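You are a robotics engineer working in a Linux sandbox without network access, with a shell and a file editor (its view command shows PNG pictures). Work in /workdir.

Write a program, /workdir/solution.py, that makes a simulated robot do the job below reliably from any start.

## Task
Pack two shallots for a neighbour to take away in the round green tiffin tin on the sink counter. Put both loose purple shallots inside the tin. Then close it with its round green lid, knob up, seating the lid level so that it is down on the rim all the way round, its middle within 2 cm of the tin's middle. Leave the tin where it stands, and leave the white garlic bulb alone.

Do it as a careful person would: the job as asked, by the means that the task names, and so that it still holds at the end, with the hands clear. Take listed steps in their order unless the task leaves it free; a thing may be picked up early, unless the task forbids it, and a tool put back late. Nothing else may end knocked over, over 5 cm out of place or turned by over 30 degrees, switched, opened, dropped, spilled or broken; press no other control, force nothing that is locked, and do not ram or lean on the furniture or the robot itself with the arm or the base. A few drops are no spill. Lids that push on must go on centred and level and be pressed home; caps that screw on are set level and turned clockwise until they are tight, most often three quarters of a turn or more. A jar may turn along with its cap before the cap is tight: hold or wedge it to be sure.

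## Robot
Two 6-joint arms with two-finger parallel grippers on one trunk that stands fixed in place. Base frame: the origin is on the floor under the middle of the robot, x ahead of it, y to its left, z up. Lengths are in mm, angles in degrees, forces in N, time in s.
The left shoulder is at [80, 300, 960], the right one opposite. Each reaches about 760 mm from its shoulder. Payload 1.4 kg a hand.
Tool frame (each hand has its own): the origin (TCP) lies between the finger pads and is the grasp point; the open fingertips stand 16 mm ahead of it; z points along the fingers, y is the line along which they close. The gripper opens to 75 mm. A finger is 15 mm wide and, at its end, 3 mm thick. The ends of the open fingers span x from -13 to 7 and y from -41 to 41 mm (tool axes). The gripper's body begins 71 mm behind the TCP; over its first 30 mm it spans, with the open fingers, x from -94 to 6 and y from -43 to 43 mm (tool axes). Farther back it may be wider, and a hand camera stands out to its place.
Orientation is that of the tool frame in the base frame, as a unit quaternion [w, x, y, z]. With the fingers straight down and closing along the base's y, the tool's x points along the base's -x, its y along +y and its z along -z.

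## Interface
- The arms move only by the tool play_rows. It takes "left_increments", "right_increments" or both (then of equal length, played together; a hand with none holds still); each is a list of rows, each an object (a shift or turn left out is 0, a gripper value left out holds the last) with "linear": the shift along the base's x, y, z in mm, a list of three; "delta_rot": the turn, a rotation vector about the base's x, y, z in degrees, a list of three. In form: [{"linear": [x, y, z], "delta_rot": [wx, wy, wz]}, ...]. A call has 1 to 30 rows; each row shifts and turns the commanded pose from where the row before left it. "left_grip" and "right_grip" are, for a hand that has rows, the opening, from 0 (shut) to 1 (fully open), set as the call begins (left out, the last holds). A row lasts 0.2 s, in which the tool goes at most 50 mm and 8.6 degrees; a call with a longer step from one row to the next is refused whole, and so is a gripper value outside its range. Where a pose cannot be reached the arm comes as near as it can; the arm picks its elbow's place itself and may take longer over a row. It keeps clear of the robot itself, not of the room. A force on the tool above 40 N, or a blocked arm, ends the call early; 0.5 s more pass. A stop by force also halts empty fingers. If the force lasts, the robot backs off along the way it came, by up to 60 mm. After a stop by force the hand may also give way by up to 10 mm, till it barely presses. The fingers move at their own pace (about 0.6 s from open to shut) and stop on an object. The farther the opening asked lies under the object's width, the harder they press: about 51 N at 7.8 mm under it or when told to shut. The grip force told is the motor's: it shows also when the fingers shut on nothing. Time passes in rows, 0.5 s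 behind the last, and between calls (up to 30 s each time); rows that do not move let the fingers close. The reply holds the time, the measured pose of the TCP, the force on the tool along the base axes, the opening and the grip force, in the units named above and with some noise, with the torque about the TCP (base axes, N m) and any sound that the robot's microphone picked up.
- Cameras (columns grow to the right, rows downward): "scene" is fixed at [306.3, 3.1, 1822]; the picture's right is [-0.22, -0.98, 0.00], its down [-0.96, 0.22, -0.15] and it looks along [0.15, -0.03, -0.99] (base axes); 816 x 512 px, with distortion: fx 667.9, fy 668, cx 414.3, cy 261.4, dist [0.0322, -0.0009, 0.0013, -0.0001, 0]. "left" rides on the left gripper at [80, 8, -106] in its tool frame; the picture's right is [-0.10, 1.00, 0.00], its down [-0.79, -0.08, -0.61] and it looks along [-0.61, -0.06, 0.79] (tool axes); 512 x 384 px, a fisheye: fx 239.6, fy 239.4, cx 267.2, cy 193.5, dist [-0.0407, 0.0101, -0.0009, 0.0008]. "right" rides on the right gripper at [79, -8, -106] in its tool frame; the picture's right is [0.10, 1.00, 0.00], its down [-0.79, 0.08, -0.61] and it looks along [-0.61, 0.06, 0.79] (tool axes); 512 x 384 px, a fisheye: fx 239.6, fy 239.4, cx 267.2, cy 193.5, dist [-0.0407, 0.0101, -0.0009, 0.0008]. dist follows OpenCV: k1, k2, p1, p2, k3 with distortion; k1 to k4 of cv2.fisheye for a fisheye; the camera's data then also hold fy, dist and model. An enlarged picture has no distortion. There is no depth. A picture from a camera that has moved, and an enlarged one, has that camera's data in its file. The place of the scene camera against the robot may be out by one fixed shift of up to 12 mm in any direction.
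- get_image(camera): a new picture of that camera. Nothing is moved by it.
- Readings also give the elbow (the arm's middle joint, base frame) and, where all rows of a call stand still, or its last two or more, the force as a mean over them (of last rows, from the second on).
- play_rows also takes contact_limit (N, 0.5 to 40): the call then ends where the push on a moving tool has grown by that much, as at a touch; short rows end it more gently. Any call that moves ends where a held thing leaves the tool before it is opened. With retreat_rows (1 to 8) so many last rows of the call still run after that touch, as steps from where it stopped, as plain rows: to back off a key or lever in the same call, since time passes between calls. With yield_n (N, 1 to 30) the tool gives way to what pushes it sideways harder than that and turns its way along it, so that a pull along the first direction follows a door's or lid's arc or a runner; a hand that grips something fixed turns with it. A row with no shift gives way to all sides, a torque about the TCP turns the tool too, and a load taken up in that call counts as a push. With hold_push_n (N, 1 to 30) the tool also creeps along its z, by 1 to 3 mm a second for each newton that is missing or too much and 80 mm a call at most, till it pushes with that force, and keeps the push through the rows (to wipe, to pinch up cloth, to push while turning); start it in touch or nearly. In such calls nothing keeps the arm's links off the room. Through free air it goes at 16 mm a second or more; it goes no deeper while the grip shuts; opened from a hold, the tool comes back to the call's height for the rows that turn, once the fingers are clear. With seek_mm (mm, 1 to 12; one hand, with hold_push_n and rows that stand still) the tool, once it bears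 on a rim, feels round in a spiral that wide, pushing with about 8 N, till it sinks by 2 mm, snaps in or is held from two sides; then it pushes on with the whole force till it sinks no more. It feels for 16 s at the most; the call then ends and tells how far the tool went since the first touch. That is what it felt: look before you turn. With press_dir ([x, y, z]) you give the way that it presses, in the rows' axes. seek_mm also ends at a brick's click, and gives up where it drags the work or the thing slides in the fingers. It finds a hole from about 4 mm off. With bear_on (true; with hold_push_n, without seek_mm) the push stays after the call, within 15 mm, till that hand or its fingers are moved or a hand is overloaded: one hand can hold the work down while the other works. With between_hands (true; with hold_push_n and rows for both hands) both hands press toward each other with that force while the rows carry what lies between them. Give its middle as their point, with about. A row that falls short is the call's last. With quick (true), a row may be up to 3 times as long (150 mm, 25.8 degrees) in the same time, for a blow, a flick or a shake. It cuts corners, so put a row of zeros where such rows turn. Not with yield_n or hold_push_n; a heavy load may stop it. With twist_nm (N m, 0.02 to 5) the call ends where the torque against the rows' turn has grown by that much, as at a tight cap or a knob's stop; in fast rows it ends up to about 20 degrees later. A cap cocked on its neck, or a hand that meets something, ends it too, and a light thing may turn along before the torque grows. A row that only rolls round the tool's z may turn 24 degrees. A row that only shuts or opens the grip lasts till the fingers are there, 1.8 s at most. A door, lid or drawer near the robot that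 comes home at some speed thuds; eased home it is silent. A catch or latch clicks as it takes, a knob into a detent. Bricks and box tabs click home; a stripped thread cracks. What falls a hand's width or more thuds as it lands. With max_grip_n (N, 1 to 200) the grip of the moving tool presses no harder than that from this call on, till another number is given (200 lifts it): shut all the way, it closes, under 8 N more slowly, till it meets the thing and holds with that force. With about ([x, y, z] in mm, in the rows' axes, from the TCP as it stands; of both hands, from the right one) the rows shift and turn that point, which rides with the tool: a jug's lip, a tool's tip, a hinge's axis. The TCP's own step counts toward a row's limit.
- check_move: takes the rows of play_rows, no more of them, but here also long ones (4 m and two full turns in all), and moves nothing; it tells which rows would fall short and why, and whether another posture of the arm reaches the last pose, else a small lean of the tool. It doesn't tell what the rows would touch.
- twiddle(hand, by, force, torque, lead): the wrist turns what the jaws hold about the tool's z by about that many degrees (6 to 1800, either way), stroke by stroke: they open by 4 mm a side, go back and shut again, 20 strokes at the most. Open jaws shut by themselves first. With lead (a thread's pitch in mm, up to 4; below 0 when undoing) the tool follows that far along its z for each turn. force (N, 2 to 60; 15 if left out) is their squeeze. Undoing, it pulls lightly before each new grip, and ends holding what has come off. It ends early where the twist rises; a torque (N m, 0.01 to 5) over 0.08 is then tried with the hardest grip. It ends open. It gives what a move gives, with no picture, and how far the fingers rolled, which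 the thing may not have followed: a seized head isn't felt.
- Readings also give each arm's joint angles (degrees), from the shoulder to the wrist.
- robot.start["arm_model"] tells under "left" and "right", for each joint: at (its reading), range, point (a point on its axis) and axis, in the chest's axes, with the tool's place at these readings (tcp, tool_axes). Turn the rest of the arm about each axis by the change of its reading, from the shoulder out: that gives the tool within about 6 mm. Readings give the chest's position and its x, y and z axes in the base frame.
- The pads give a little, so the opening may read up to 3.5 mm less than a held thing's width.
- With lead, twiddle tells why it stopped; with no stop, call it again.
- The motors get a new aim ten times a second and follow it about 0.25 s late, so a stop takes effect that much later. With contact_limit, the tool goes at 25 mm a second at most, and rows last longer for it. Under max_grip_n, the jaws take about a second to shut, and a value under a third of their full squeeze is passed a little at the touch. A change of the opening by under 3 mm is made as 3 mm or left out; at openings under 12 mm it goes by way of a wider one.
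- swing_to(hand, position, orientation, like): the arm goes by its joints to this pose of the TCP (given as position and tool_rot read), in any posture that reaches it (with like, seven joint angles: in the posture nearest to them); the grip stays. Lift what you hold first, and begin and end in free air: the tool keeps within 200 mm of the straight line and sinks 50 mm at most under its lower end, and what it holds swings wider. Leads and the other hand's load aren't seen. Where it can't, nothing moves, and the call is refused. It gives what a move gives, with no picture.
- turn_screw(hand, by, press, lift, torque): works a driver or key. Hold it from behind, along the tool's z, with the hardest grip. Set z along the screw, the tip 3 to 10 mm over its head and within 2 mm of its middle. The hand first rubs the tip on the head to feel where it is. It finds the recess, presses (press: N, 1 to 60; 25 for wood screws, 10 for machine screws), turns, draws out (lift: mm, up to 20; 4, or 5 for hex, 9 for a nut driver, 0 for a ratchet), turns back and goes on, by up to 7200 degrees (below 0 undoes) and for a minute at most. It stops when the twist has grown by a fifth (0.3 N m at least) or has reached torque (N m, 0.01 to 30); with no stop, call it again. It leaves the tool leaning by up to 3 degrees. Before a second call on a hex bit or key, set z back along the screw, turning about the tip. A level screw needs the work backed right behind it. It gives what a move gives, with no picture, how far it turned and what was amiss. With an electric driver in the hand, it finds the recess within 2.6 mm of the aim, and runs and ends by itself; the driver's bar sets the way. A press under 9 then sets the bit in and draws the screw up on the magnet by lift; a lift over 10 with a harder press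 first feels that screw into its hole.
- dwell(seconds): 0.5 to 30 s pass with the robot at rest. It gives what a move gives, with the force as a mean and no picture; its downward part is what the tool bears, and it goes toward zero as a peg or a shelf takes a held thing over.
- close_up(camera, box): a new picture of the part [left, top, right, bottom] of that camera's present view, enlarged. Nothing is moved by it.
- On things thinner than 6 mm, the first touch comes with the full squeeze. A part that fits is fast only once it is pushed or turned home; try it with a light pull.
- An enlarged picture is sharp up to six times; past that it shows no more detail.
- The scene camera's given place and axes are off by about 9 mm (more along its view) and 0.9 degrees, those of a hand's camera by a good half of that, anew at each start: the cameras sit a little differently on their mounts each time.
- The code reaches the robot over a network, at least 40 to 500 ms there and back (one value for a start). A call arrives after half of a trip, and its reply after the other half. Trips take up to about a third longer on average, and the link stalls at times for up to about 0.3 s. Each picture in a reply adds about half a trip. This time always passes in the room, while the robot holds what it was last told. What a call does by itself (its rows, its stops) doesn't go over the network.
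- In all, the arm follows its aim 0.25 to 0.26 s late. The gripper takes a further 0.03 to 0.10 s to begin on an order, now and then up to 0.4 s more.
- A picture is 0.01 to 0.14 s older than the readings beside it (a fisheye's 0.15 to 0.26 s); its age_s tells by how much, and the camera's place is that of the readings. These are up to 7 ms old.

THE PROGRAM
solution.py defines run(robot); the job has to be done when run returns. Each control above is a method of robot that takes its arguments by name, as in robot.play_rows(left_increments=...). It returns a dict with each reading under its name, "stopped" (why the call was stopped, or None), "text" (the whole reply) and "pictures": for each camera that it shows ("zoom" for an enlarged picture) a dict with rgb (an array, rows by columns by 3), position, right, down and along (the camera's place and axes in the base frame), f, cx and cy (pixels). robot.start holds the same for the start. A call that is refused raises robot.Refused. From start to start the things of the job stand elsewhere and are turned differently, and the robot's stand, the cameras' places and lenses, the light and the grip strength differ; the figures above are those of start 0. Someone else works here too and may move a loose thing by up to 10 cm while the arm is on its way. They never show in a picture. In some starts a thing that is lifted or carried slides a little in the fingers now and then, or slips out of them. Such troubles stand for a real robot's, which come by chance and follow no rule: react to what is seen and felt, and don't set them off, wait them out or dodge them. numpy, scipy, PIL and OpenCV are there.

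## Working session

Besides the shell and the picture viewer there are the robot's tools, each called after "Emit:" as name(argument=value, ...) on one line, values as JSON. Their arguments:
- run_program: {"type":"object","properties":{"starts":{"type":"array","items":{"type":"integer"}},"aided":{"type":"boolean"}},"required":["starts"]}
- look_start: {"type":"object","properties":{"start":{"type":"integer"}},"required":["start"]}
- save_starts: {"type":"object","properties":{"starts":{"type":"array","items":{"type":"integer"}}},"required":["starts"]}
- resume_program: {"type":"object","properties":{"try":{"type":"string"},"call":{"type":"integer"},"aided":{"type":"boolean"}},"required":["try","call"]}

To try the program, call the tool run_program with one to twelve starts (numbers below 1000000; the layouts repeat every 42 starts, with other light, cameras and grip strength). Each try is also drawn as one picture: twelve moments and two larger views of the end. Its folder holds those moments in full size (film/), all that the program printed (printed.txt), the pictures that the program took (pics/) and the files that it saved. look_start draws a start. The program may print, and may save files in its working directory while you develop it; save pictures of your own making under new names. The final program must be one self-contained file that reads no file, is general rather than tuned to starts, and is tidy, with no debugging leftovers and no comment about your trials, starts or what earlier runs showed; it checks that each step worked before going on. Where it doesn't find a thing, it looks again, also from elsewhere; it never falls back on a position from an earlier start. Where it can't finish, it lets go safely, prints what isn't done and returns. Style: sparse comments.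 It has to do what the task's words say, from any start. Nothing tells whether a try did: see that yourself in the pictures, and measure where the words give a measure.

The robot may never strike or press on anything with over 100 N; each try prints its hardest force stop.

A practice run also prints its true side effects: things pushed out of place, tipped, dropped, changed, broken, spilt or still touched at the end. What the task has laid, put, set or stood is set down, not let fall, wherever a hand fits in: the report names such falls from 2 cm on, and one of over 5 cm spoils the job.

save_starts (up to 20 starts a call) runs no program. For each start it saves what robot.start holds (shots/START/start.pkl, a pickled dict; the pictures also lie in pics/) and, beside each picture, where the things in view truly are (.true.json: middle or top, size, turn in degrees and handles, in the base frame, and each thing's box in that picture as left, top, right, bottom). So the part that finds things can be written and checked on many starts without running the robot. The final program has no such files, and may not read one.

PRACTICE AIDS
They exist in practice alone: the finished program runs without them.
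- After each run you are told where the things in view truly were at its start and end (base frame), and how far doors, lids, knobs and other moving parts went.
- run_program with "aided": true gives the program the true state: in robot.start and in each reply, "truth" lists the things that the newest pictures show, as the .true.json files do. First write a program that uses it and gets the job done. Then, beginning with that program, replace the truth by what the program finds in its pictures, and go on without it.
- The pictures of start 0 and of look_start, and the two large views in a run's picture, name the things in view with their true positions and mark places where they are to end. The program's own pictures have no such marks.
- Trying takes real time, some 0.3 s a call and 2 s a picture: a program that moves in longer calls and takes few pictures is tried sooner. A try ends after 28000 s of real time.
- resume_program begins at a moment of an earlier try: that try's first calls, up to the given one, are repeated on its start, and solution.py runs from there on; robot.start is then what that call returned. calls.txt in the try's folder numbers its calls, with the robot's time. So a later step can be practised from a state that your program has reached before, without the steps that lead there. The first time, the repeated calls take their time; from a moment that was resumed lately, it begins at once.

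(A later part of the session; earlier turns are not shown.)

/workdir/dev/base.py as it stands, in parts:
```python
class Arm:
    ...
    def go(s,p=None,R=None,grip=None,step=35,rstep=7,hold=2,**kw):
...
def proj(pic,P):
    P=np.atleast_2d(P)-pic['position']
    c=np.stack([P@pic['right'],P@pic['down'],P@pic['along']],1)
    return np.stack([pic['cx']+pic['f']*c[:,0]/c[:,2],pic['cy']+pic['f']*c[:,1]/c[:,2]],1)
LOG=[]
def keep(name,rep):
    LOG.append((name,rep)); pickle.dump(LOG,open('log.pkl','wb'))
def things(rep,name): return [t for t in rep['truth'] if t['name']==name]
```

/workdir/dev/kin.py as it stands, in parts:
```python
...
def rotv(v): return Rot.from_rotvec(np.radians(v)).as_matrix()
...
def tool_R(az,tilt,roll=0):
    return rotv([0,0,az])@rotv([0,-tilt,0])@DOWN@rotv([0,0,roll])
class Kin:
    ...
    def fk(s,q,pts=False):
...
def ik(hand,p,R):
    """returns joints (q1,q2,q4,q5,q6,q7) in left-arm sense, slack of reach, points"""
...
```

View /tmp/a.png

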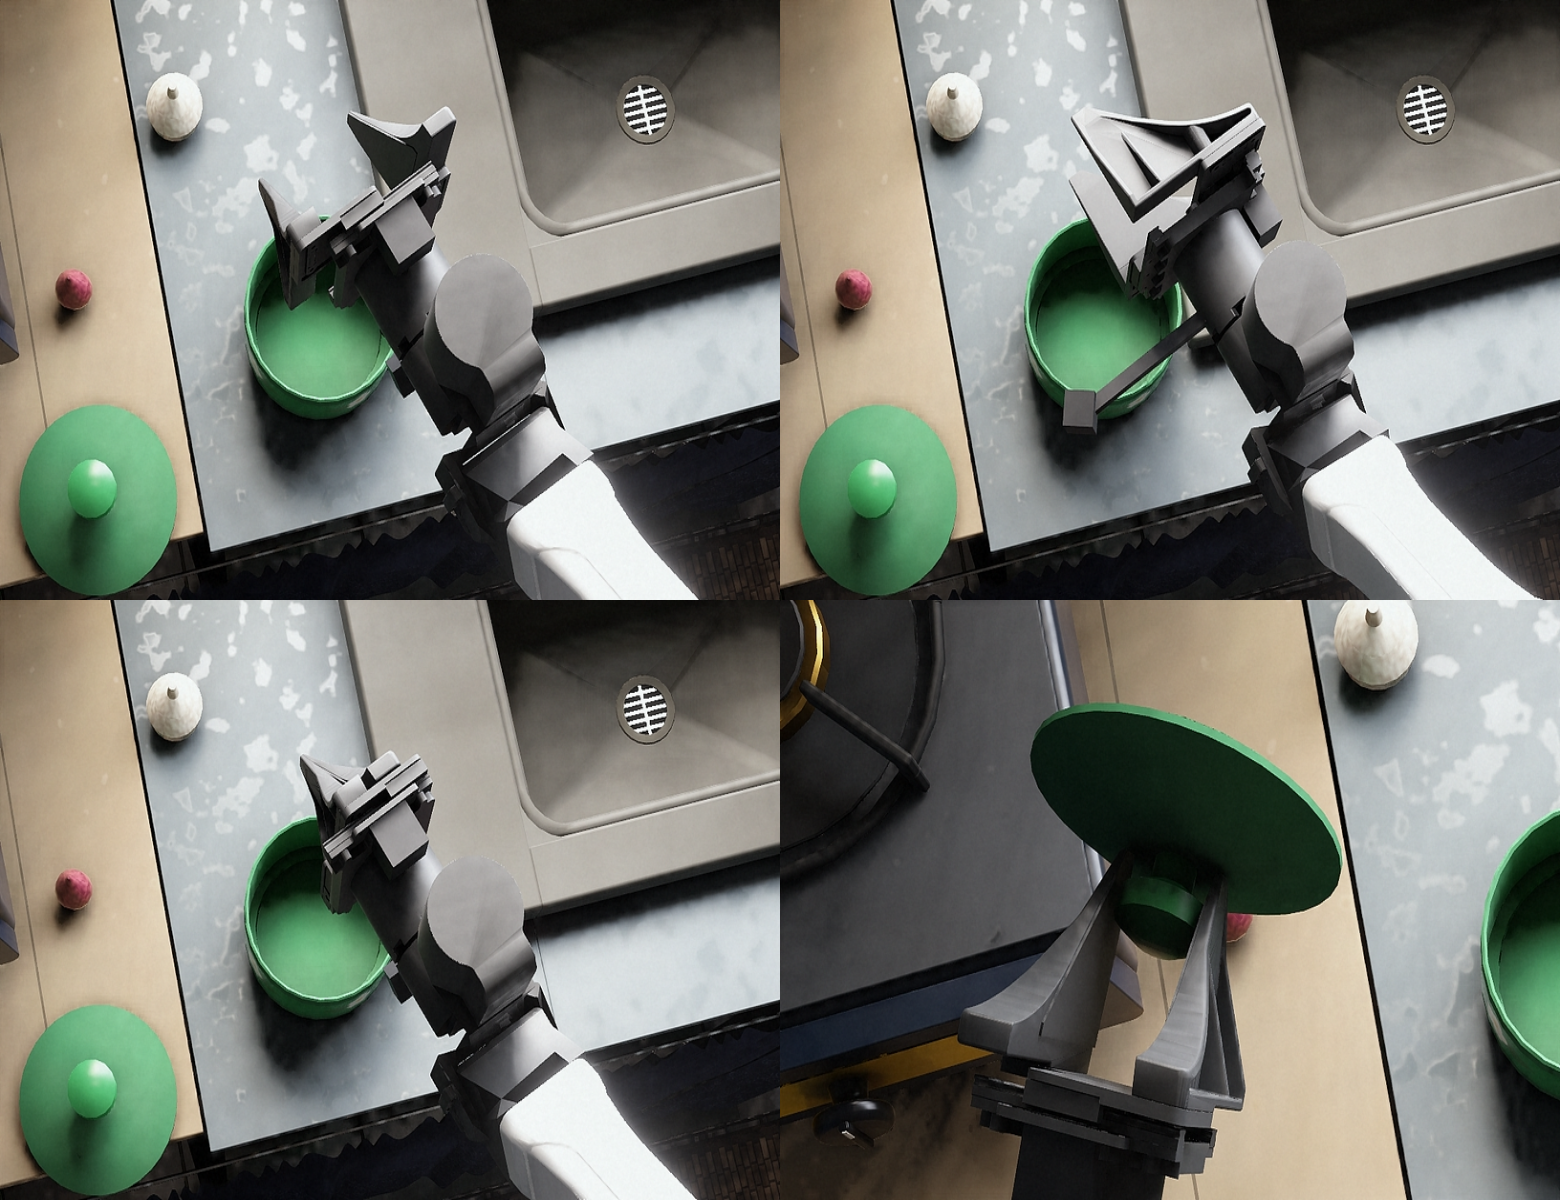

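View /tmp/b.png

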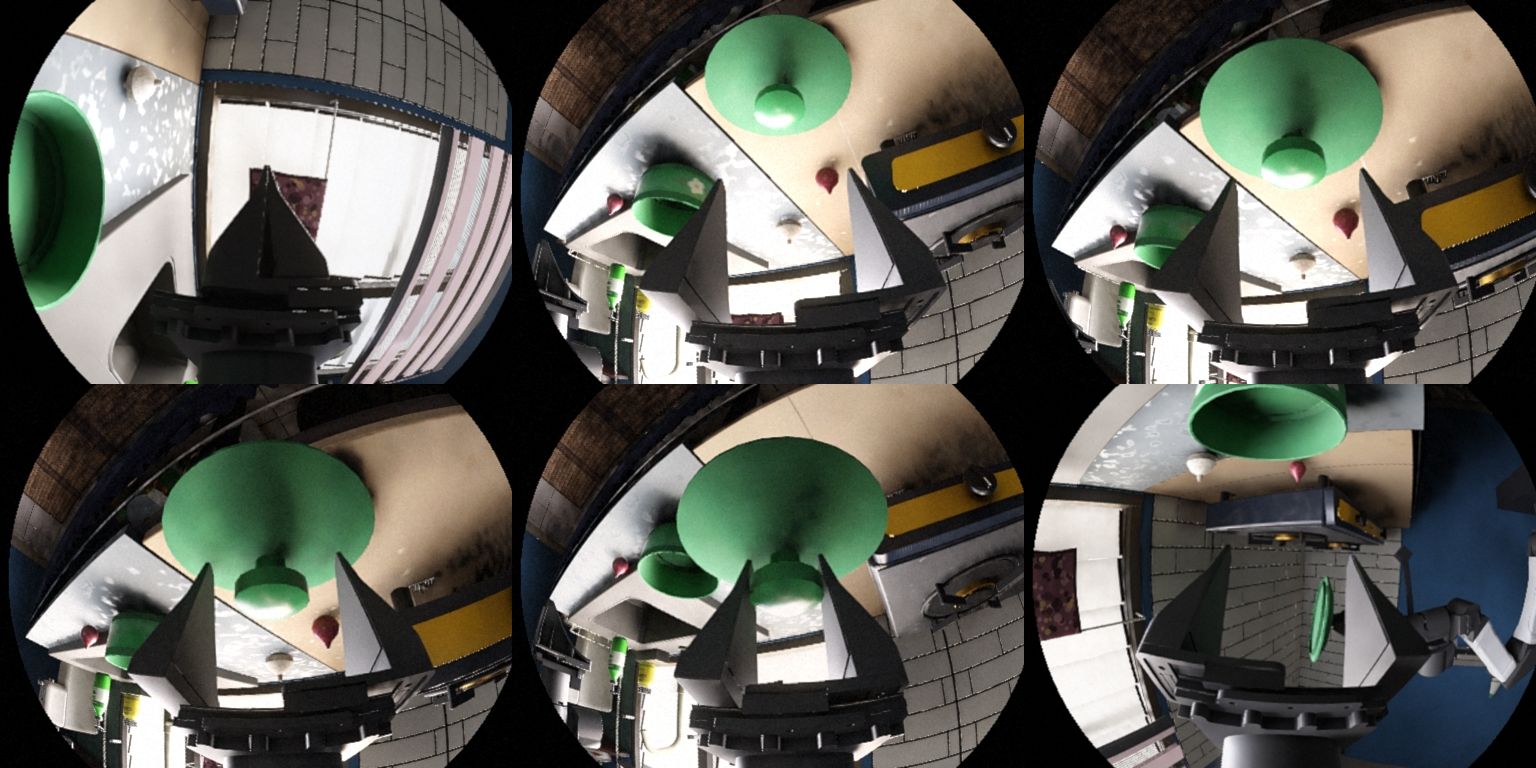

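```bash
cd /workdir/dev; cat > e2.py <<'E'
def run(robot):
    L,R=Arm(robot,'left'),Arm(robot,'right')
    sc=robot.start['pictures']['scene']
    lid=things(robot.start,'tiffin lid')[0]['centre']; tin=things(robot.start,'tiffin tin')[0]['centre']
    def zoom(name,P,h=130):
        u,v=proj(sc,np.array(P,float))[0]
        keep(name,robot.close_up(camera='scene',box=[int(u-h*1.6),int(v-h),int(u+h*1.6),int(v+h)]))
    def hz(name,cam,box): keep(name,robot.close_up(camera=cam,box=box))
    zoom('tin',[tin[0],tin[1],920],55)
    R.go([430,-300,1000],tool_R(20,30))
    R.go([470,-215,905],tool_R(48,52)); keep('r1',robot.get_image(camera='right')); hz('r1z','right',[156,90,376,255])
    R.go([430,-300,1000],tool_R(20,50))
    L.go([400,300,1000],tool_R(-10,20))
    L.go([410,170,990],tool_R(-40,50))
    L.go([410,170,900],tool_R(-40,50));keep('l0',robot.get_image(camera='left')); hz('l0z','left',[156,90,376,255])
    L.go([410,170,990],tool_R(-40,50))
    Rl=tool_R(-25,25)
    L.go([lid[0],lid[1],970],Rl); keep('l2',robot.get_image(camera='left'))
    L.go([lid[0],lid[1],920],Rl,step=10,contact_limit=15); keep('l3',robot.get_image(camera='left'))
    L.go(grip=0,hold=6); keep('l4',robot.get_image(camera='left'))
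    L.go([lid[0],lid[1],1020]); keep('l5',robot.get_image(camera='left'))
    L.go([600,80,1200],tool_R(-22,100))
    L.go([600,80,1300],tool_R(-22,143)); zoom('lidside',[610,80,1300],70)
    print(things(LOG[-1][1],'tiffin lid'))
    L.go([580,90,1420],tool_R(-22,160)); zoom('lidunder',[590,85,1430],90)
    print(things(LOG[-1][1],'tiffin lid'))
    L.go([600,80,1200],tool_R(-22,100))
    L.go([lid[0],lid[1],1020],Rl)
    L.go([lid[0],lid[1],940],Rl)
    L.go([lid[0],lid[1],900],Rl,step=5,contact_limit=8)
    L.go(grip=1,hold=5)
    L.go([lid[0],lid[1],1020],Rl)
E
cat kin.py base.py e2.py > ../solution.py
```

```text
(no output)
```

Emit:
run_program(starts=[0], aided=true)

```text
start 0: the program crashed; ended at 33 s after 23 calls; force stops 0; side effects: none; picture: runs/005_start0/film.png
truly, at the start (base frame, mm): shallot middle [634.0, 95.0, 880.0], turned 75.0 degrees; tiffin top [561.0, -110.0, 864.0], turned 62.0 degrees; shallot middle [508.0, -247.0, 881.0], turned 38.0 degrees; tiffin lid middle [482.0, 104.0, 888.0], turned -179.0 degrees; tiffin tin middle [561.0, -110.0, 890.0], turned 62.0 degrees; right stove knob middle [564.0, 303.0, 932.0], turned to -0.0 degrees (shut 0.0, open 160.0)
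truly, at the end (base frame, mm): shallot middle [634.0, 95.0, 880.0], turned 75.0 degrees; tiffin top [561.0, -110.0, 864.0], turned 62.0 degrees; shallot middle [508.0, -230.0, 881.0], turned 6.0 degrees; tiffin lid middle [531.0, 29.0, 888.0], turned -178.0 degrees; tiffin tin middle [561.0, -110.0, 890.0], turned 62.0 degrees; right stove knob middle [564.0, 303.0, 932.0], turned to -0.0 degrees (shut 0.0, open 160.0); garlic bulb middle [750.0, -20.0, 884.0], turned -90.0 degrees
truly, parts that move: right stove knob turns from 0 (shut) to 160 (open) degrees: -0 at the start, -0 to -0 on the way, -0 at the end; left stove knob turns from 0 (shut) to 160 (open) degrees: -0 at the start, -0 to -0 on the way, -0 at the end
right t 2.5 cmd [ 430. -300. 1000.] err [-0.4  1.  -2.8] [-0.1  0.5 -0.2] F [4.1, 0.7, 1.5] w 75.0 0.1 None
right t 4.8 cmd [ 470. -215.  905.] err [ 2.6  1.1 11. ] [ 0.4 -0.9 -0.1] F [-1.0, 0.7, 4.7] w 74.8 0.2 None
right t 7.6 cmd [ 430. -300. 1000.] err [-0.4  1.7 -6.4] [-0.   0.5  0.6] F [0.5, 0.0, -2.5] w 75.0 0.0 None
left t 9.4 cmd [ 400.  300. 1000.] err [ 0.2  0.5 -5.3] [0.4 0.6 0.3] F [0.3, 0.0, -1.0] w 75.0 0.0 None
left t 11.9 cmd [410. 170. 990.] err [ 0.8  2.1 -1.7] [0.2 0.3 0.6] F [3.0, 0.8, 0.5] w 75.0 0.0 None
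left t 13.6 cmd [410. 170. 900.] err [1.5 0.7 4.1] [ 0.1 -0.6  0.4] F [1.3, 0.7, 1.6] w 75.0 0.2 None
left t 16.0 cmd [410. 170. 990.] err [ 0.   1.  -5.4] [0.3 0.3 0.4] F [0.1, 0.4, -2.4] w 75.0 0.1 None
left t 18.1 cmd [482. 104. 970.] err [-0.3  0.2  3. ] [-0.6 -0.6 -0.2] F [-5.3, 2.7, -2.1] w 75.0 0.2 None
left t 21.5 cmd [482. 104. 920.] err [-0.2 -0.2  6.1] [-0.6 -0.4 -0.2] F [-0.1, -0.1, 1.8] w 75.0 0.1 None
left t 24.5 cmd [482. 104. 920.] err [-0.2  0.1  5.3] [-0.4 -0.4 -0.2] F [0.0, 1.1, 1.4] w 0.0 34.4 None
left t 26.6 cmd [ 482.  104. 1020.] err [-0.8  1.6  3.2] [-0.4 -0.4 -0.2] F [-5.2, 2.8, -3.6] w 0.0 34.8 None
left t 30.2 cmd [ 600.   80. 1200.] err [-3.7 -0.6  7.8] [-0.1 -0.7 -0.2] F [-1.5, 0.8, 0.5] w 0.0 34.4 None
left t 32.7 cmd [ 600.   80. 1300.] err [-2.2 -0.1  2. ] [0.1 0.  0.1] F [-2.7, 0.7, 1.1] w 0.0 34.6 None
Traceback (most recent call last):
  File "solution.py", line 97, in run
    L.go([600,80,1300],tool_R(-22,143)); zoom('lidside',[610,80,1300],70)
                                         ~~~~^^^^^^^^^^^^^^^^^^^^^^^^^^^^
  File "solution.py", line 81, in zoom
    keep(name,robot.close_up(camera='scene',box=[int(u-h*1.6),int(v-h),int(u+h*1.6),int(v+h)]))
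              ~~~~~~~~~~~~~~^^^^^^^^^^^^^^^^^^^^^^^^^^^^^^^^^^^^^^^^^^^^^^^^^^^^^^^^^^^^^^^^^^
Refused: -43 is not a number from 0 to 512
```

```bash
cd /workdir/runs/005_start0/pics; ls *.png; cat > /workdir/dev/mos.py <<'E'
import cv2,numpy as np,sys
out,cols,w=sys.argv[1],int(sys.argv[2]),int(sys.argv[3])
ims=[cv2.imread(f) for f in sys.argv[4:]]
ims=[cv2.resize(i,(w,int(i.shape[0]*w/i.shape[1])),interpolation=cv2.INTER_AREA if w<i.shape[1] else cv2.INTER_CUBIC) for i in ims]
H=max(i.shape[0] for i in ims)
ims=[np.pad(i,((0,H-i.shape[0]),(0,0),(0,0))) for i in ims]
for i,f in zip(ims,sys.argv[4:]): cv2.putText(i,f.split('/')[-1][:-4],(4,14),0,.5,(0,255,255),1)
while len(ims)%cols: ims.append(ims[0]*0)
cv2.imwrite(out,np.vstack([np.hstack(ims[r:r+cols]) for r in range(0,len(ims),cols)]))
E
python3 /workdir/dev/mos.py /tmp/a.png 3 560 $(ls *.png | grep -v ^000 | head -6); cat $(ls *zoom.json | tail -1)
```

```text
000_left.png
000_right.png
000_scene.png
001_zoom.png
004_right.png
006_zoom.png
012_left.png
013_zoom.png
017_left.png
019_left.png
022_left.png
024_left.png
{"position": [314.1, 260.6, 910.8], "right": [0.6826, 0.7264, 0.0807], "down": [-0.029, -0.0834, 0.9961], "along": [0.7302, -0.6823, -0.0358], "f": 472.1, "cx": 259.3, "cy": 308.7, "age_s": 0.191}
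```

View /tmp/a.png

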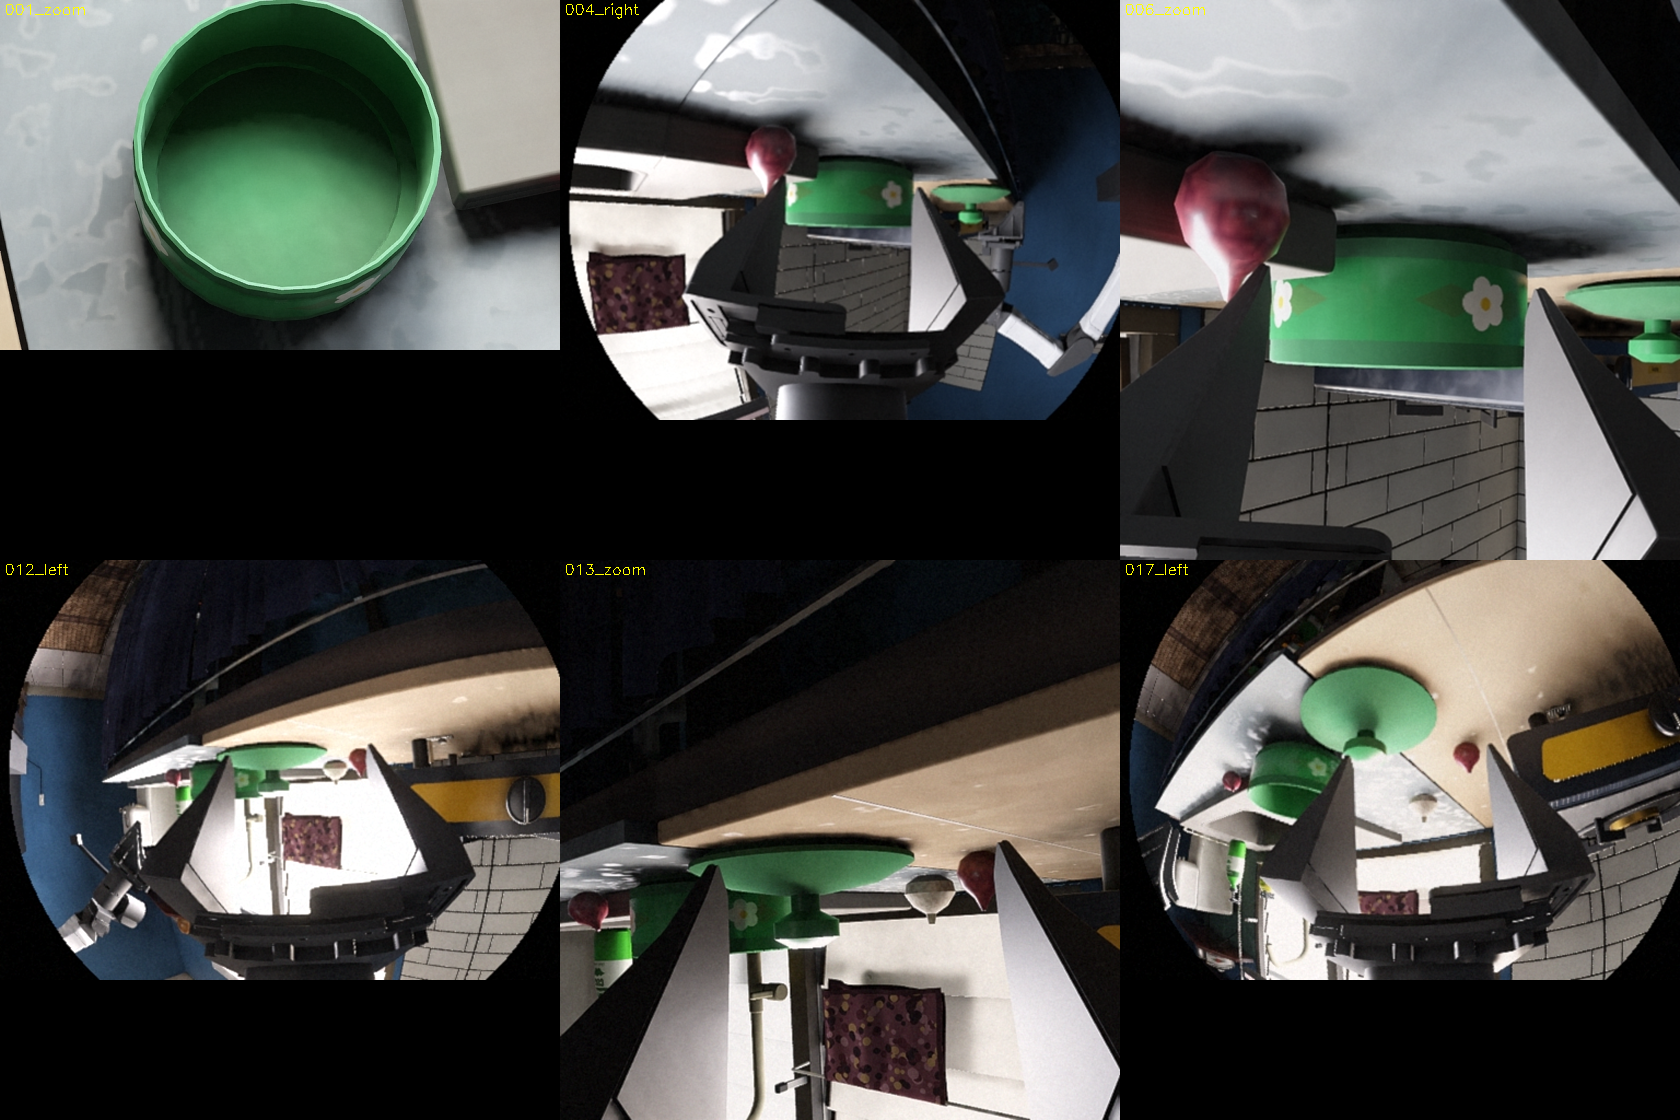

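```bash
cd /workdir/dev; cat > e2.py <<'E'
def run(robot):
    L,R=Arm(robot,'left'),Arm(robot,'right')
    sc=robot.start['pictures']['scene']
    def zoom(name,P,h=130):
        u,v=proj(sc,np.array(P,float))[0]
        u=np.clip(u,h*1.6,816-h*1.6);v=np.clip(v,h,512-h)
        keep(name,robot.close_up(camera='scene',box=[int(u-h*1.6),int(v-h),int(u+h*1.6),int(v+h)]))
    def hz(name,cam,box): keep(name,robot.close_up(camera=cam,box=box))
    def where(n):
        r=robot.get_image(camera='scene'); r=robot.get_image(camera='left'); keep('l',r); return np.array(things(r,n)[0]['centre'])
    R.go([430,-330,1000],tool_R(20,30))
    L.go([400,300,1000],tool_R(-10,20))
    Rl=tool_R(-28,35)
    for z in (1000,970):
        lid=where('tiffin lid')
        L.go([lid[0],lid[1],z],Rl)
    lid=where('tiffin lid')
    L.go([lid[0],lid[1],970],Rl)
    L.go([lid[0],lid[1],903],Rl,step=10,contact_limit=15); keep('l3',robot.get_image(camera='left'))
    L.go(grip=0,hold=6); keep('l4',robot.get_image(camera='left'))
    L.go([lid[0],lid[1],1020]); keep('l5',robot.get_image(camera='left'))
    L.go([560,60,1150],tool_R(-26,100))
    L.go([500,40,1350],tool_R(-30,142)); zoom('lidside',[515,30,1360],110)
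    print(things(LOG[-1][1],'tiffin lid'))
    L.go([480,50,1420],tool_R(-30,165)); zoom('lidunder',[490,45,1440],130)
    print(things(LOG[-1][1],'tiffin lid'))
    L.go([560,60,1150],tool_R(-26,100))
    L.go([lid[0],lid[1],1020],Rl)
    tin=np.array(things(robot.start,'tiffin tin')[0]['centre'])
    L.go([lid[0],lid[1],940],Rl)
    L.go([lid[0],lid[1],890],Rl,step=5,contact_limit=8)
    L.go(grip=1,hold=5)
    L.go([lid[0],lid[1],1020],Rl)
E
cat kin.py base.py e2.py > ../solution.py
```

```text
(no output)
```

Emit:
run_program(starts=[0], aided=true)

```text
start 0: the program ran to its end; ended at 43 s after 28 calls; force stops 0; side effects: none; picture: runs/006_start0/film.png
truly, at the start (base frame, mm): shallot middle [634.0, 95.0, 880.0], turned 75.0 degrees; tiffin top [561.0, -110.0, 864.0], turned 62.0 degrees; shallot middle [508.0, -247.0, 881.0], turned 38.0 degrees; tiffin lid middle [482.0, 104.0, 888.0], turned -179.0 degrees; tiffin tin middle [561.0, -110.0, 890.0], turned 62.0 degrees; right stove knob middle [564.0, 303.0, 932.0], turned to -0.0 degrees (shut 0.0, open 160.0)
truly, at the end (base frame, mm): shallot middle [634.0, 95.0, 880.0], turned 75.0 degrees; tiffin top [561.0, -110.0, 864.0], turned 62.0 degrees; shallot middle [508.0, -247.0, 881.0], turned 38.0 degrees; tiffin lid middle [485.0, 101.0, 888.0], turned -179.0 degrees; tiffin tin middle [561.0, -110.0, 890.0], turned 62.0 degrees; right stove knob middle [564.0, 303.0, 932.0], turned to -0.0 degrees (shut 0.0, open 160.0); garlic bulb middle [750.0, -20.0, 884.0], turned -90.0 degrees
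truly, parts that move: right stove knob turns from 0 (shut) to 160 (open) degrees: -0 at the start, -0 to -0 on the way, -0 at the end; left stove knob turns from 0 (shut) to 160 (open) degrees: -0 at the start, -0 to -0 on the way, -0 at the end
right t 2.3 cmd [ 430. -330. 1000.] err [-0.4  0.2 -2.7] [-0.2  0.7 -0.2] F [0.2, 0.6, -0.5] w 75.0 0.1 None
left t 4.2 cmd [ 400.  300. 1000.] err [ 0.1  0.5 -5.1] [0.4 0.8 0.3] F [-0.4, -0.5, -2.3] w 75.0 0.1 None
left t 7.3 cmd [ 482.  104. 1000.] err [-4.3  2.4  0.1] [-0.2  0.4 -0. ] F [-4.1, 2.2, -2.1] w 75.0 0.1 None
left t 9.3 cmd [482. 104. 970.] err [-0.7  0.2  5.1] [-0.3 -0.3 -0.1] F [-0.6, 1.3, 2.4] w 75.0 0.0 None
left t 11.2 cmd [482. 104. 970.] err [-0.8  0.2  5. ] [-0.3 -0.3 -0.1] F [-0.3, 1.5, 1.2] w 75.0 0.0 None
left t 14.9 cmd [482. 104. 903.] err [ 0.6 -1.   5.7] [-0.3 -0.3 -0.1] F [1.1, 0.4, 1.4] w 75.0 0.2 None
left t 17.7 cmd [482. 104. 903.] err [ 0.7 -0.9  5.6] [-0.3 -0.3 -0.1] F [-0.9, 0.1, 1.4] w 38.8 50.7 None
left t 19.9 cmd [ 482.  104. 1020.] err [ -1.1   0.  -10.8] [ 0.4  1.5 -0.3] F [0.3, 0.7, -2.3] w 38.8 50.8 None
left t 23.3 cmd [ 560.   60. 1150.] err [-0.2  1.5 -6.5] [ 1.1  1.6 -0.1] F [-1.0, 0.9, 0.7] w 38.8 50.7 None
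left t 25.8 cmd [ 500.   40. 1350.] err [  5.2  -2.  -10.3] [ 1.   1.8 -0.1] F [-1.3, 0.5, -1.2] w 38.8 51.4 None
[{'name': 'tiffin lid', 'centre': [524.0, 26.0, 1339.0], 'size': [136.0, 136.0, 57.0], 'yaw': -96.0, 'tilt': 104, 'foot_top_z': [1242.0, 1435.0]}]
left t 28.0 cmd [ 480.   50. 1420.] err [ 6.4 -2.9 -8. ] [ 1.5  2.6 -0.2] F [-3.6, 2.8, -1.7] w 38.8 50.3 None
[{'name': 'tiffin lid', 'centre': [504.0, 35.0, 1419.0], 'size': [136.0, 136.0, 57.0], 'yaw': -73.0, 'tilt': 127, 'foot_top_z': [1328.0, 1510.0]}]
left t 31.4 cmd [ 560.   60. 1150.] err [ -2.2  -1.8 -11.2] [ 0.8  2.6 -0.2] F [-4.1, 0.8, -1.8] w 38.8 51.1 None
left t 34.5 cmd [ 482.  104. 1020.] err [-1.9 -1.6 -4.4] [ 0.5  1.7 -0.3] F [-7.0, 2.9, -3.9] w 38.8 50.9 None
left t 36.2 cmd [482. 104. 940.] err [-1.  -2.6  0.3] [ 0.4  1.5 -0.2] F [-0.2, -0.6, 1.9] w 38.8 50.3 None
left t 39.0 cmd [482. 104. 890.] err [ 3.3 -4.3 19. ] [-0.3 -0.1 -0.1] F [-0.8, 0.5, -1.0] w 38.8 50.6 stopped in row 11 (left hand): the force on the tool changed by as much as was asked; the commanded pose now lies on the row's line, as far along as the tool got
left t 41.1 cmd [482. 104. 890.] err [ 3.1 -4.  18.8] [-0.2  0.  -0.1] F [-0.2, 0.3, -0.7] w 74.8 0.0 None
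left t 43.0 cmd [ 482.  104. 1020.] err [ 2.4 -3.2 22. ] [-0.4 -0.3 -0.1] F [-3.6, 2.7, -1.5] w 74.8 0.1 None
```

```bash
cd /workdir/runs/006_start0/pics; python3 /workdir/dev/mos.py /tmp/a.png 2 816 *zoom.png; cat *zoom.json
```

```text
{"position": [306.3, 3.1, 1822.0], "right": [-0.2201, -0.9755, 0.0], "down": [-0.9641, 0.2176, -0.1521], "along": [0.1484, -0.0335, -0.9884], "f": 1554.9, "cx": 637.3, "cy": 606.2, "age_s": 0.102}{"position": [306.3, 3.1, 1822.0], "right": [-0.2201, -0.9755, 0.0], "down": [-0.9641, 0.2176, -0.1521], "along": [0.1484, -0.0335, -0.9884], "f": 1314.9, "cx": 671.5, "cy": 512.6, "age_s": 0.091}
```

View /tmp/a.png

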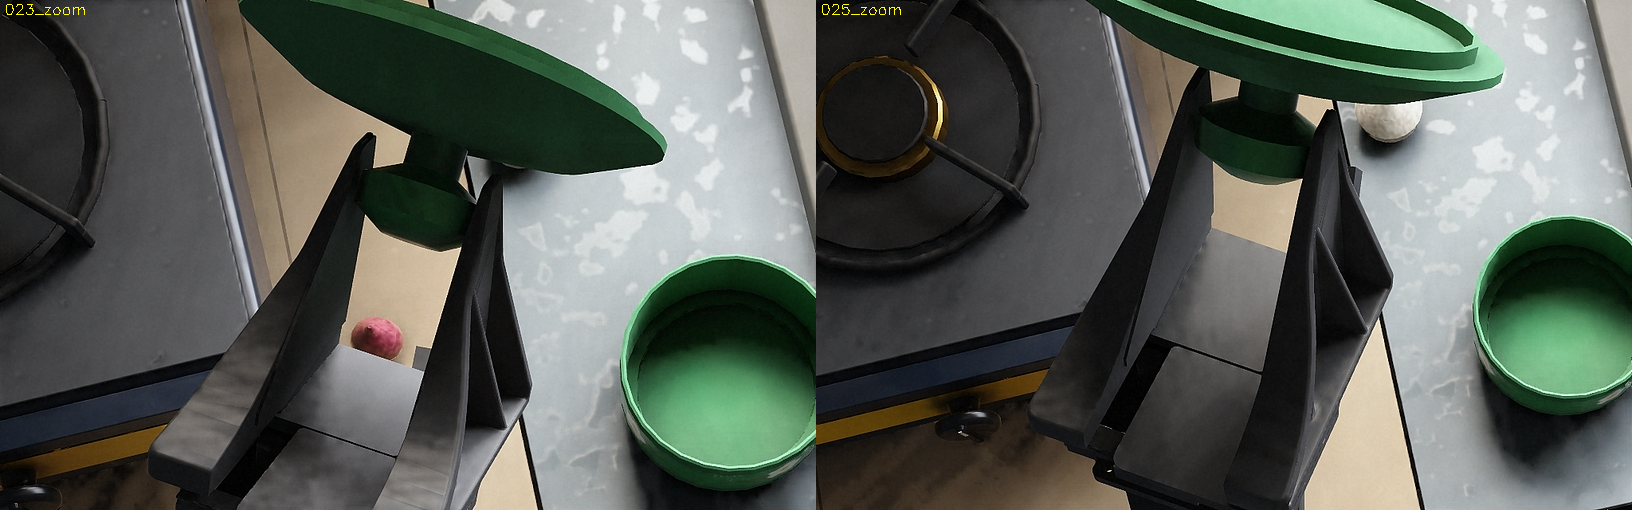

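```bash
cd /workdir
cd dev; cat > cam.py <<'E'
def project(pic,P):
    c=(np.asarray(P,float)-pic['position'])@np.stack([pic['right'],pic['down'],pic['along']],1)
    x,y,z=c[...,0],c[...,1],c[...,2]; d=pic.get('dist')
    if pic.get('model')=='fisheye':
        r=np.maximum(np.hypot(x,y),1e-9); t=np.arctan2(r,z); t2=t*t
        s=t*(1+t2*(d[0]+t2*(d[1]+t2*(d[2]+t2*d[3]))))/r; x,y=x*s,y*s
    else:
        x,y=x/z,y/z
        if d is not None:
            r2=x*x+y*y; k=1+r2*(d[0]+r2*(d[1]+r2*d[4]))
            x,y=x*k+2*d[2]*x*y+d[3]*(r2+2*x*x),y*k+d[2]*(r2+2*y*y)+2*d[3]*x*y
    return np.stack([pic['cx']+pic['f']*x,pic['cy']+pic.get('fy',pic['f'])*y],-1)
def ortho(pic,z,x0,x1,y0,y1,s=1.):
    X,Y=np.meshgrid(np.arange(x1,x0,-s),np.arange(y1,y0,-s),indexing='ij')
    uv=project(pic,np.stack([X,Y,0*X+z],-1)).astype(np.float32)
    return cv2.remap(pic['rgb'],uv[...,0],uv[...,1],cv2.INTER_LINEAR)
E
cat > t1.py <<'E'
exec(open('kin.py').read()+open('cam.py').read())
import json
from scipy.optimize import least_squares
def load(i):
    s=pickle.load(open(f'../shots/{i}/start.pkl','rb')); t=json.load(open(f'../shots/{i}/pics/000_scene.true.json'))['things']
    return s,t
def shift(t):
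    for x in t:
        if x['name']=='garlic bulb': return np.array(x['centre'][:2])-[750,30]
        if x['name']=='right stove knob': return np.array(x['centre'][:2])-[564,353]
if __name__=='__main__':
  ims=[]
  for i in (20,4,26,5,46,47):
    s,t=load(i); d=shift(t)
    o=ortho(s['pictures']['scene'],860,350+d[0],900+d[0],-350+d[1],450+d[1],1.25).copy()
    for x in range(400,900,100): cv2.line(o,(0,int((900-x)/1.25)),(640,int((900-x)/1.25)),(0,255,255),1)
    for y in range(-300,450,100): cv2.line(o,(int((450-y)/1.25),0),(int((450-y)/1.25),440),(0,255,255),1)
    ims.append(o); print(i,s['pictures']['scene']['position'][:2]-d)
  cv2.imwrite('/tmp/a.png',np.vstack([np.hstack(ims[:3]),np.hstack(ims[3:])])[...,::-1])
E
python3 t1.py
```

```text
20 [224.1 -71.1]
4 [685.1  -3.5]
26 [716.4 -34. ]
5 [ 727.1 -480.8]
46 [ 317.4 -112.5]
47 [ 912.8 -469.8]
```

View /tmp/a.png

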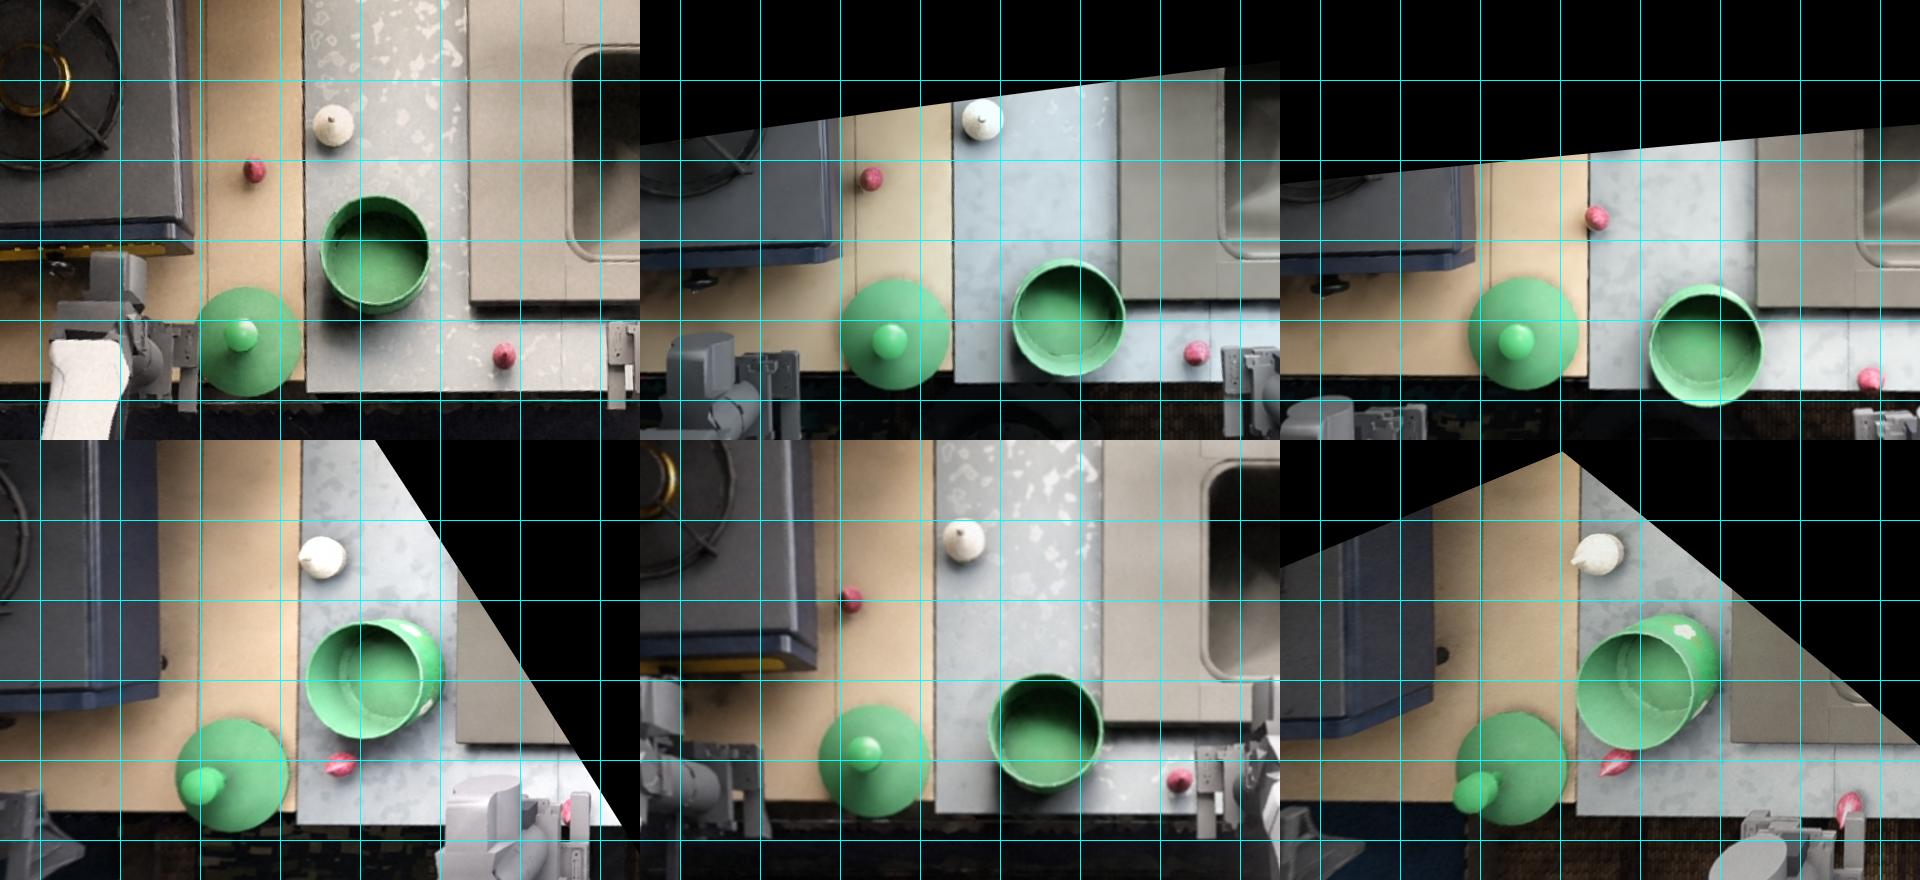

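```bash
cd /workdir/dev; cat > t2.py <<'E'
exec(open('kin.py').read()+open('cam.py').read())
log=dict(pickle.load(open('../runs/004_start0/log.pkl','rb')))
print({k:list(v['pictures']) for k,v in log.items()}, log['top'].keys())
import re
ims=[]
for name,p,R,(a,b),off in (('top',[598,-102.8,1064.5],tool_R(20,90),(1,2),[-50,0,0]),('side',[598.5,-100.4,1066.6],tool_R(20,90,90),(0,2),[0,0,0])):
    pic=log[name]['pictures']['zoom']
    s=.4
    U,V=np.meshgrid(np.arange(-140,140,s),np.arange(40,-280,-s))
    T=np.zeros(U.shape+(3,))+off;T[...,a]=U;T[...,b]=V
    uv=project(pic,T@R.T+p).astype(np.float32)
    o=cv2.remap(pic['rgb'],uv[...,0],uv[...,1],cv2.INTER_CUBIC)
    o=(255*(o/255.)**.6).astype(np.uint8)
    for u in range(-120,140,20):
        cv2.line(o,(int((u+140)/s),0),(int((u+140)/s),800),(0,255,255) if u else (255,0,0),1); cv2.putText(o,str(u),(int((u+140)/s)+2,12),0,.4,(255,0,0),1)
    for v in range(-260,40,20):
        cv2.line(o,(0,int((40-v)/s)),(700,int((40-v)/s)),(0,255,255) if v else (255,0,0),1); cv2.putText(o,str(v),(2,int((40-v)/s)-2),0,.4,(255,0,0),1)
    ims.append(o)
cv2.imwrite('/tmp/a.png',np.hstack(ims)[...,::-1])
E
python3 t2.py
```

```text
{'top': ['zoom'], 'side': ['zoom'], 'closed': ['right'], 'topclosed': ['zoom'], 'l1': ['left'], 'l2': ['left'], 'l3': ['left'], 'l4': ['left'], 'l5': ['left'], 'lidside': ['zoom'], 'r1': ['right']} dict_keys(['stopped', 'text', '1.71 times; it has an f, cx and cy of its own', 'truth', 'pictures'])
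```

View /tmp/a.png

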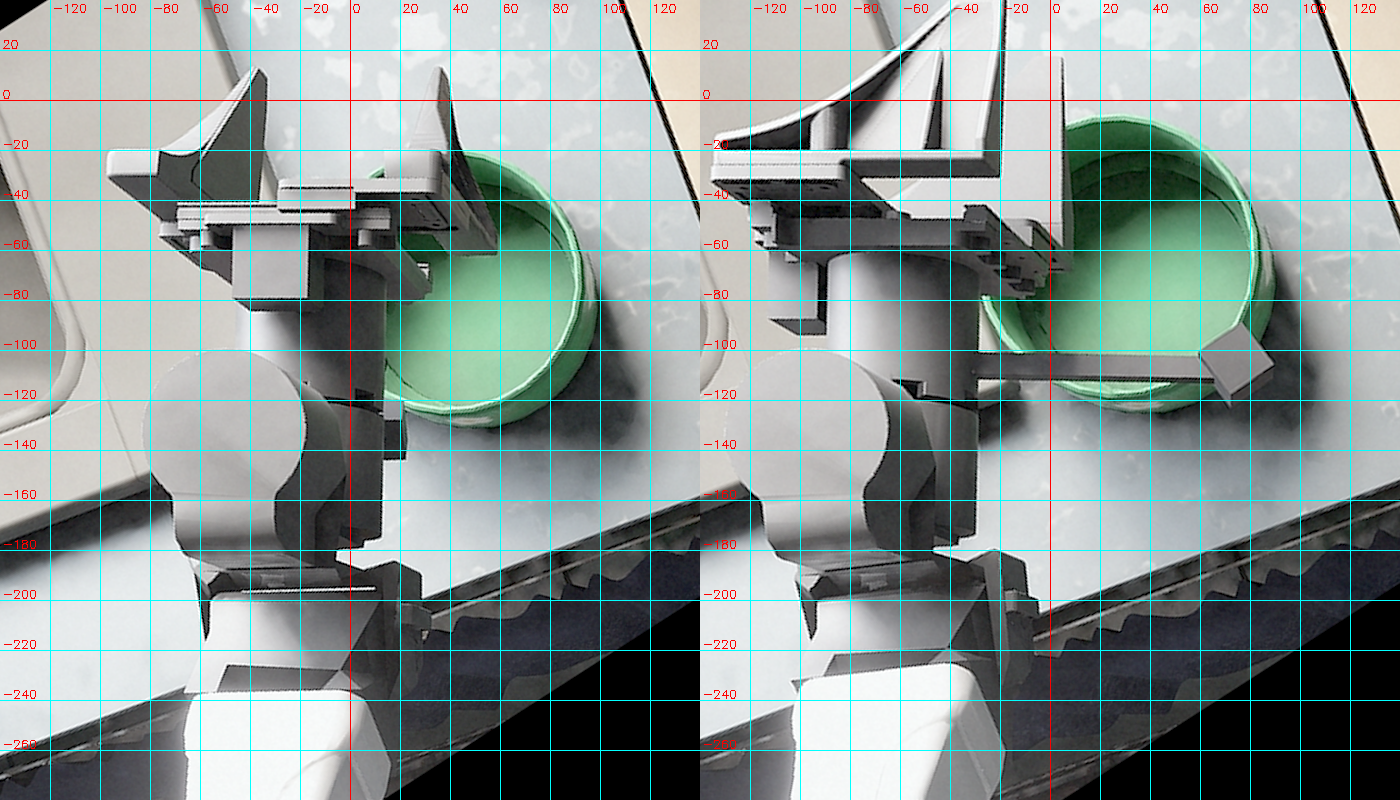

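```bash
cd /workdir/dev; cat >> kin.py <<'E'
def ikq(hand,p,R):
    q,sl,_=ik(hand,np.asarray(p,float),R); sg=1 if hand=='left' else -1
    return np.array([q[0],q[1],0,180-q[2],q[3],90+sg*q[4],-sg*q[5]]),sl
E
cat > e3.py <<'E'
def jgo(A,K,p,R,**kw):
    q0,_=ikq(A.h,A.cp,A.cR); q1,sl=ikq(A.h,p,R)
    if sl<3 or np.any(q1<K.rng[:,0]-.01) or np.any(q1>K.rng[:,1]+.01) or abs(q1[4])>85: print('skip',p,q1.round(),sl); return False
    for n in range(2,31):
        P=[(A.cp,A.cR)]+[K.fk(q0+(q1-q0)*i/n) for i in range(1,n)]+[(np.array(p,float),R)]
        rows=[{'linear':(b[0]-a[0]).tolist(),'delta_rot':np.degrees(Rot.from_matrix(b[1]@a[1].T).as_rotvec()).tolist()} for a,b in zip(P,P[1:])]
        if max(np.linalg.norm(r['linear']) for r in rows)<35 and max(np.linalg.norm(r['delta_rot']) for r in rows)<8: break
    A.last=A.r.play_rows(**{A.h+'_increments':(rows+[{}]*2)[:30]})
    A.cp,A.cR=np.array(p,float),R
    dq=np.array(A.last[A.h+'_joint angles'])-q1
    print(A.h,np.round(p),'err',(A.p-p).round(1),'dq',np.delete(dq,2).round(1),'mv',np.delete(q1-q0,2).round(),A.last['stopped'],'REACH' if 'out of reach' in A.last['text'] else '')
    return True
def run(robot):
    rng=np.random.default_rng(int(robot.start['pictures']['scene']['position'][0]))
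    arms={h:Arm(robot,h) for h in('left','right')}; K={h:Kin(robot.start,h) for h in arms}
    sc=robot.start['pictures']['scene']; keep('start',robot.start)
    tin=np.array(things(robot.start,'tiffin tin')[0]['centre']);lid=np.array(things(robot.start,'tiffin lid')[0]['centre'])
    def shot(h):
        r=robot.get_image(camera=h); r['arm']=arms[h].last; r['cmd']=(arms[h].cp,arms[h].cR); keep(h,r)
    for h,sg in(('left',1),('right',-1)):
        arms[h].go([400,300*sg,1020],tool_R(0,25))
    for h,sg in(('right',-1),('left',1)):
        A=arms[h]; n=0
        for it in range(200):
            c=tin if (h=='right' or n%2) else lid
            p=np.array([c[0]+rng.uniform(-90,40),c[1]+rng.uniform(-50,50) if c is tin else c[1]+rng.uniform(-70,0),rng.uniform(985,1040)])
            az=np.degrees(np.arctan2(p[1]-300*sg,p[0]-60))
            R=tool_R(az+rng.uniform(-20,20),rng.uniform(15,52),rng.uniform(-20,20))
            q,sl=ikq(h,p,R)
            if sl<5 or abs(q[4])>84: continue
            jgo(A,K[h],p,R); shot(h); n+=1
            if n==8: break
        if h=='right' and abs(sc['position'][0]-306.3)<1:
            for name,roll in(('top',0),('side',90)):
                p=np.array([500,-60,1280.]); 
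                R=tool_R(28,90,roll)
                for _ in range(3):
                    c=p+R@[-30,0,-70]; v=sc['position']-c; v/=np.linalg.norm(v)
                    z=np.array([np.cos(.5),np.sin(.5),0]); z-=v*(z@v); z/=np.linalg.norm(z)
                    R=np.stack([-v,np.cross(z,-v),z],1)@rotv([0,0,roll])
                jgo(A,K[h],p,R)
                u,w=proj(sc,c)[0]; u=np.clip(u,256,560); w=np.clip(w,160,352)
                r=robot.close_up(camera='scene',box=[int(u-256),int(w-160),int(u+256),int(w+160)]); r['arm']=A.last; keep(name,r)
        jgo(A,K[h],[400,330*sg,1020],tool_R(0,25))
E
cat kin.py base.py e3.py > ../solution.py
```

```text
(no output)
```

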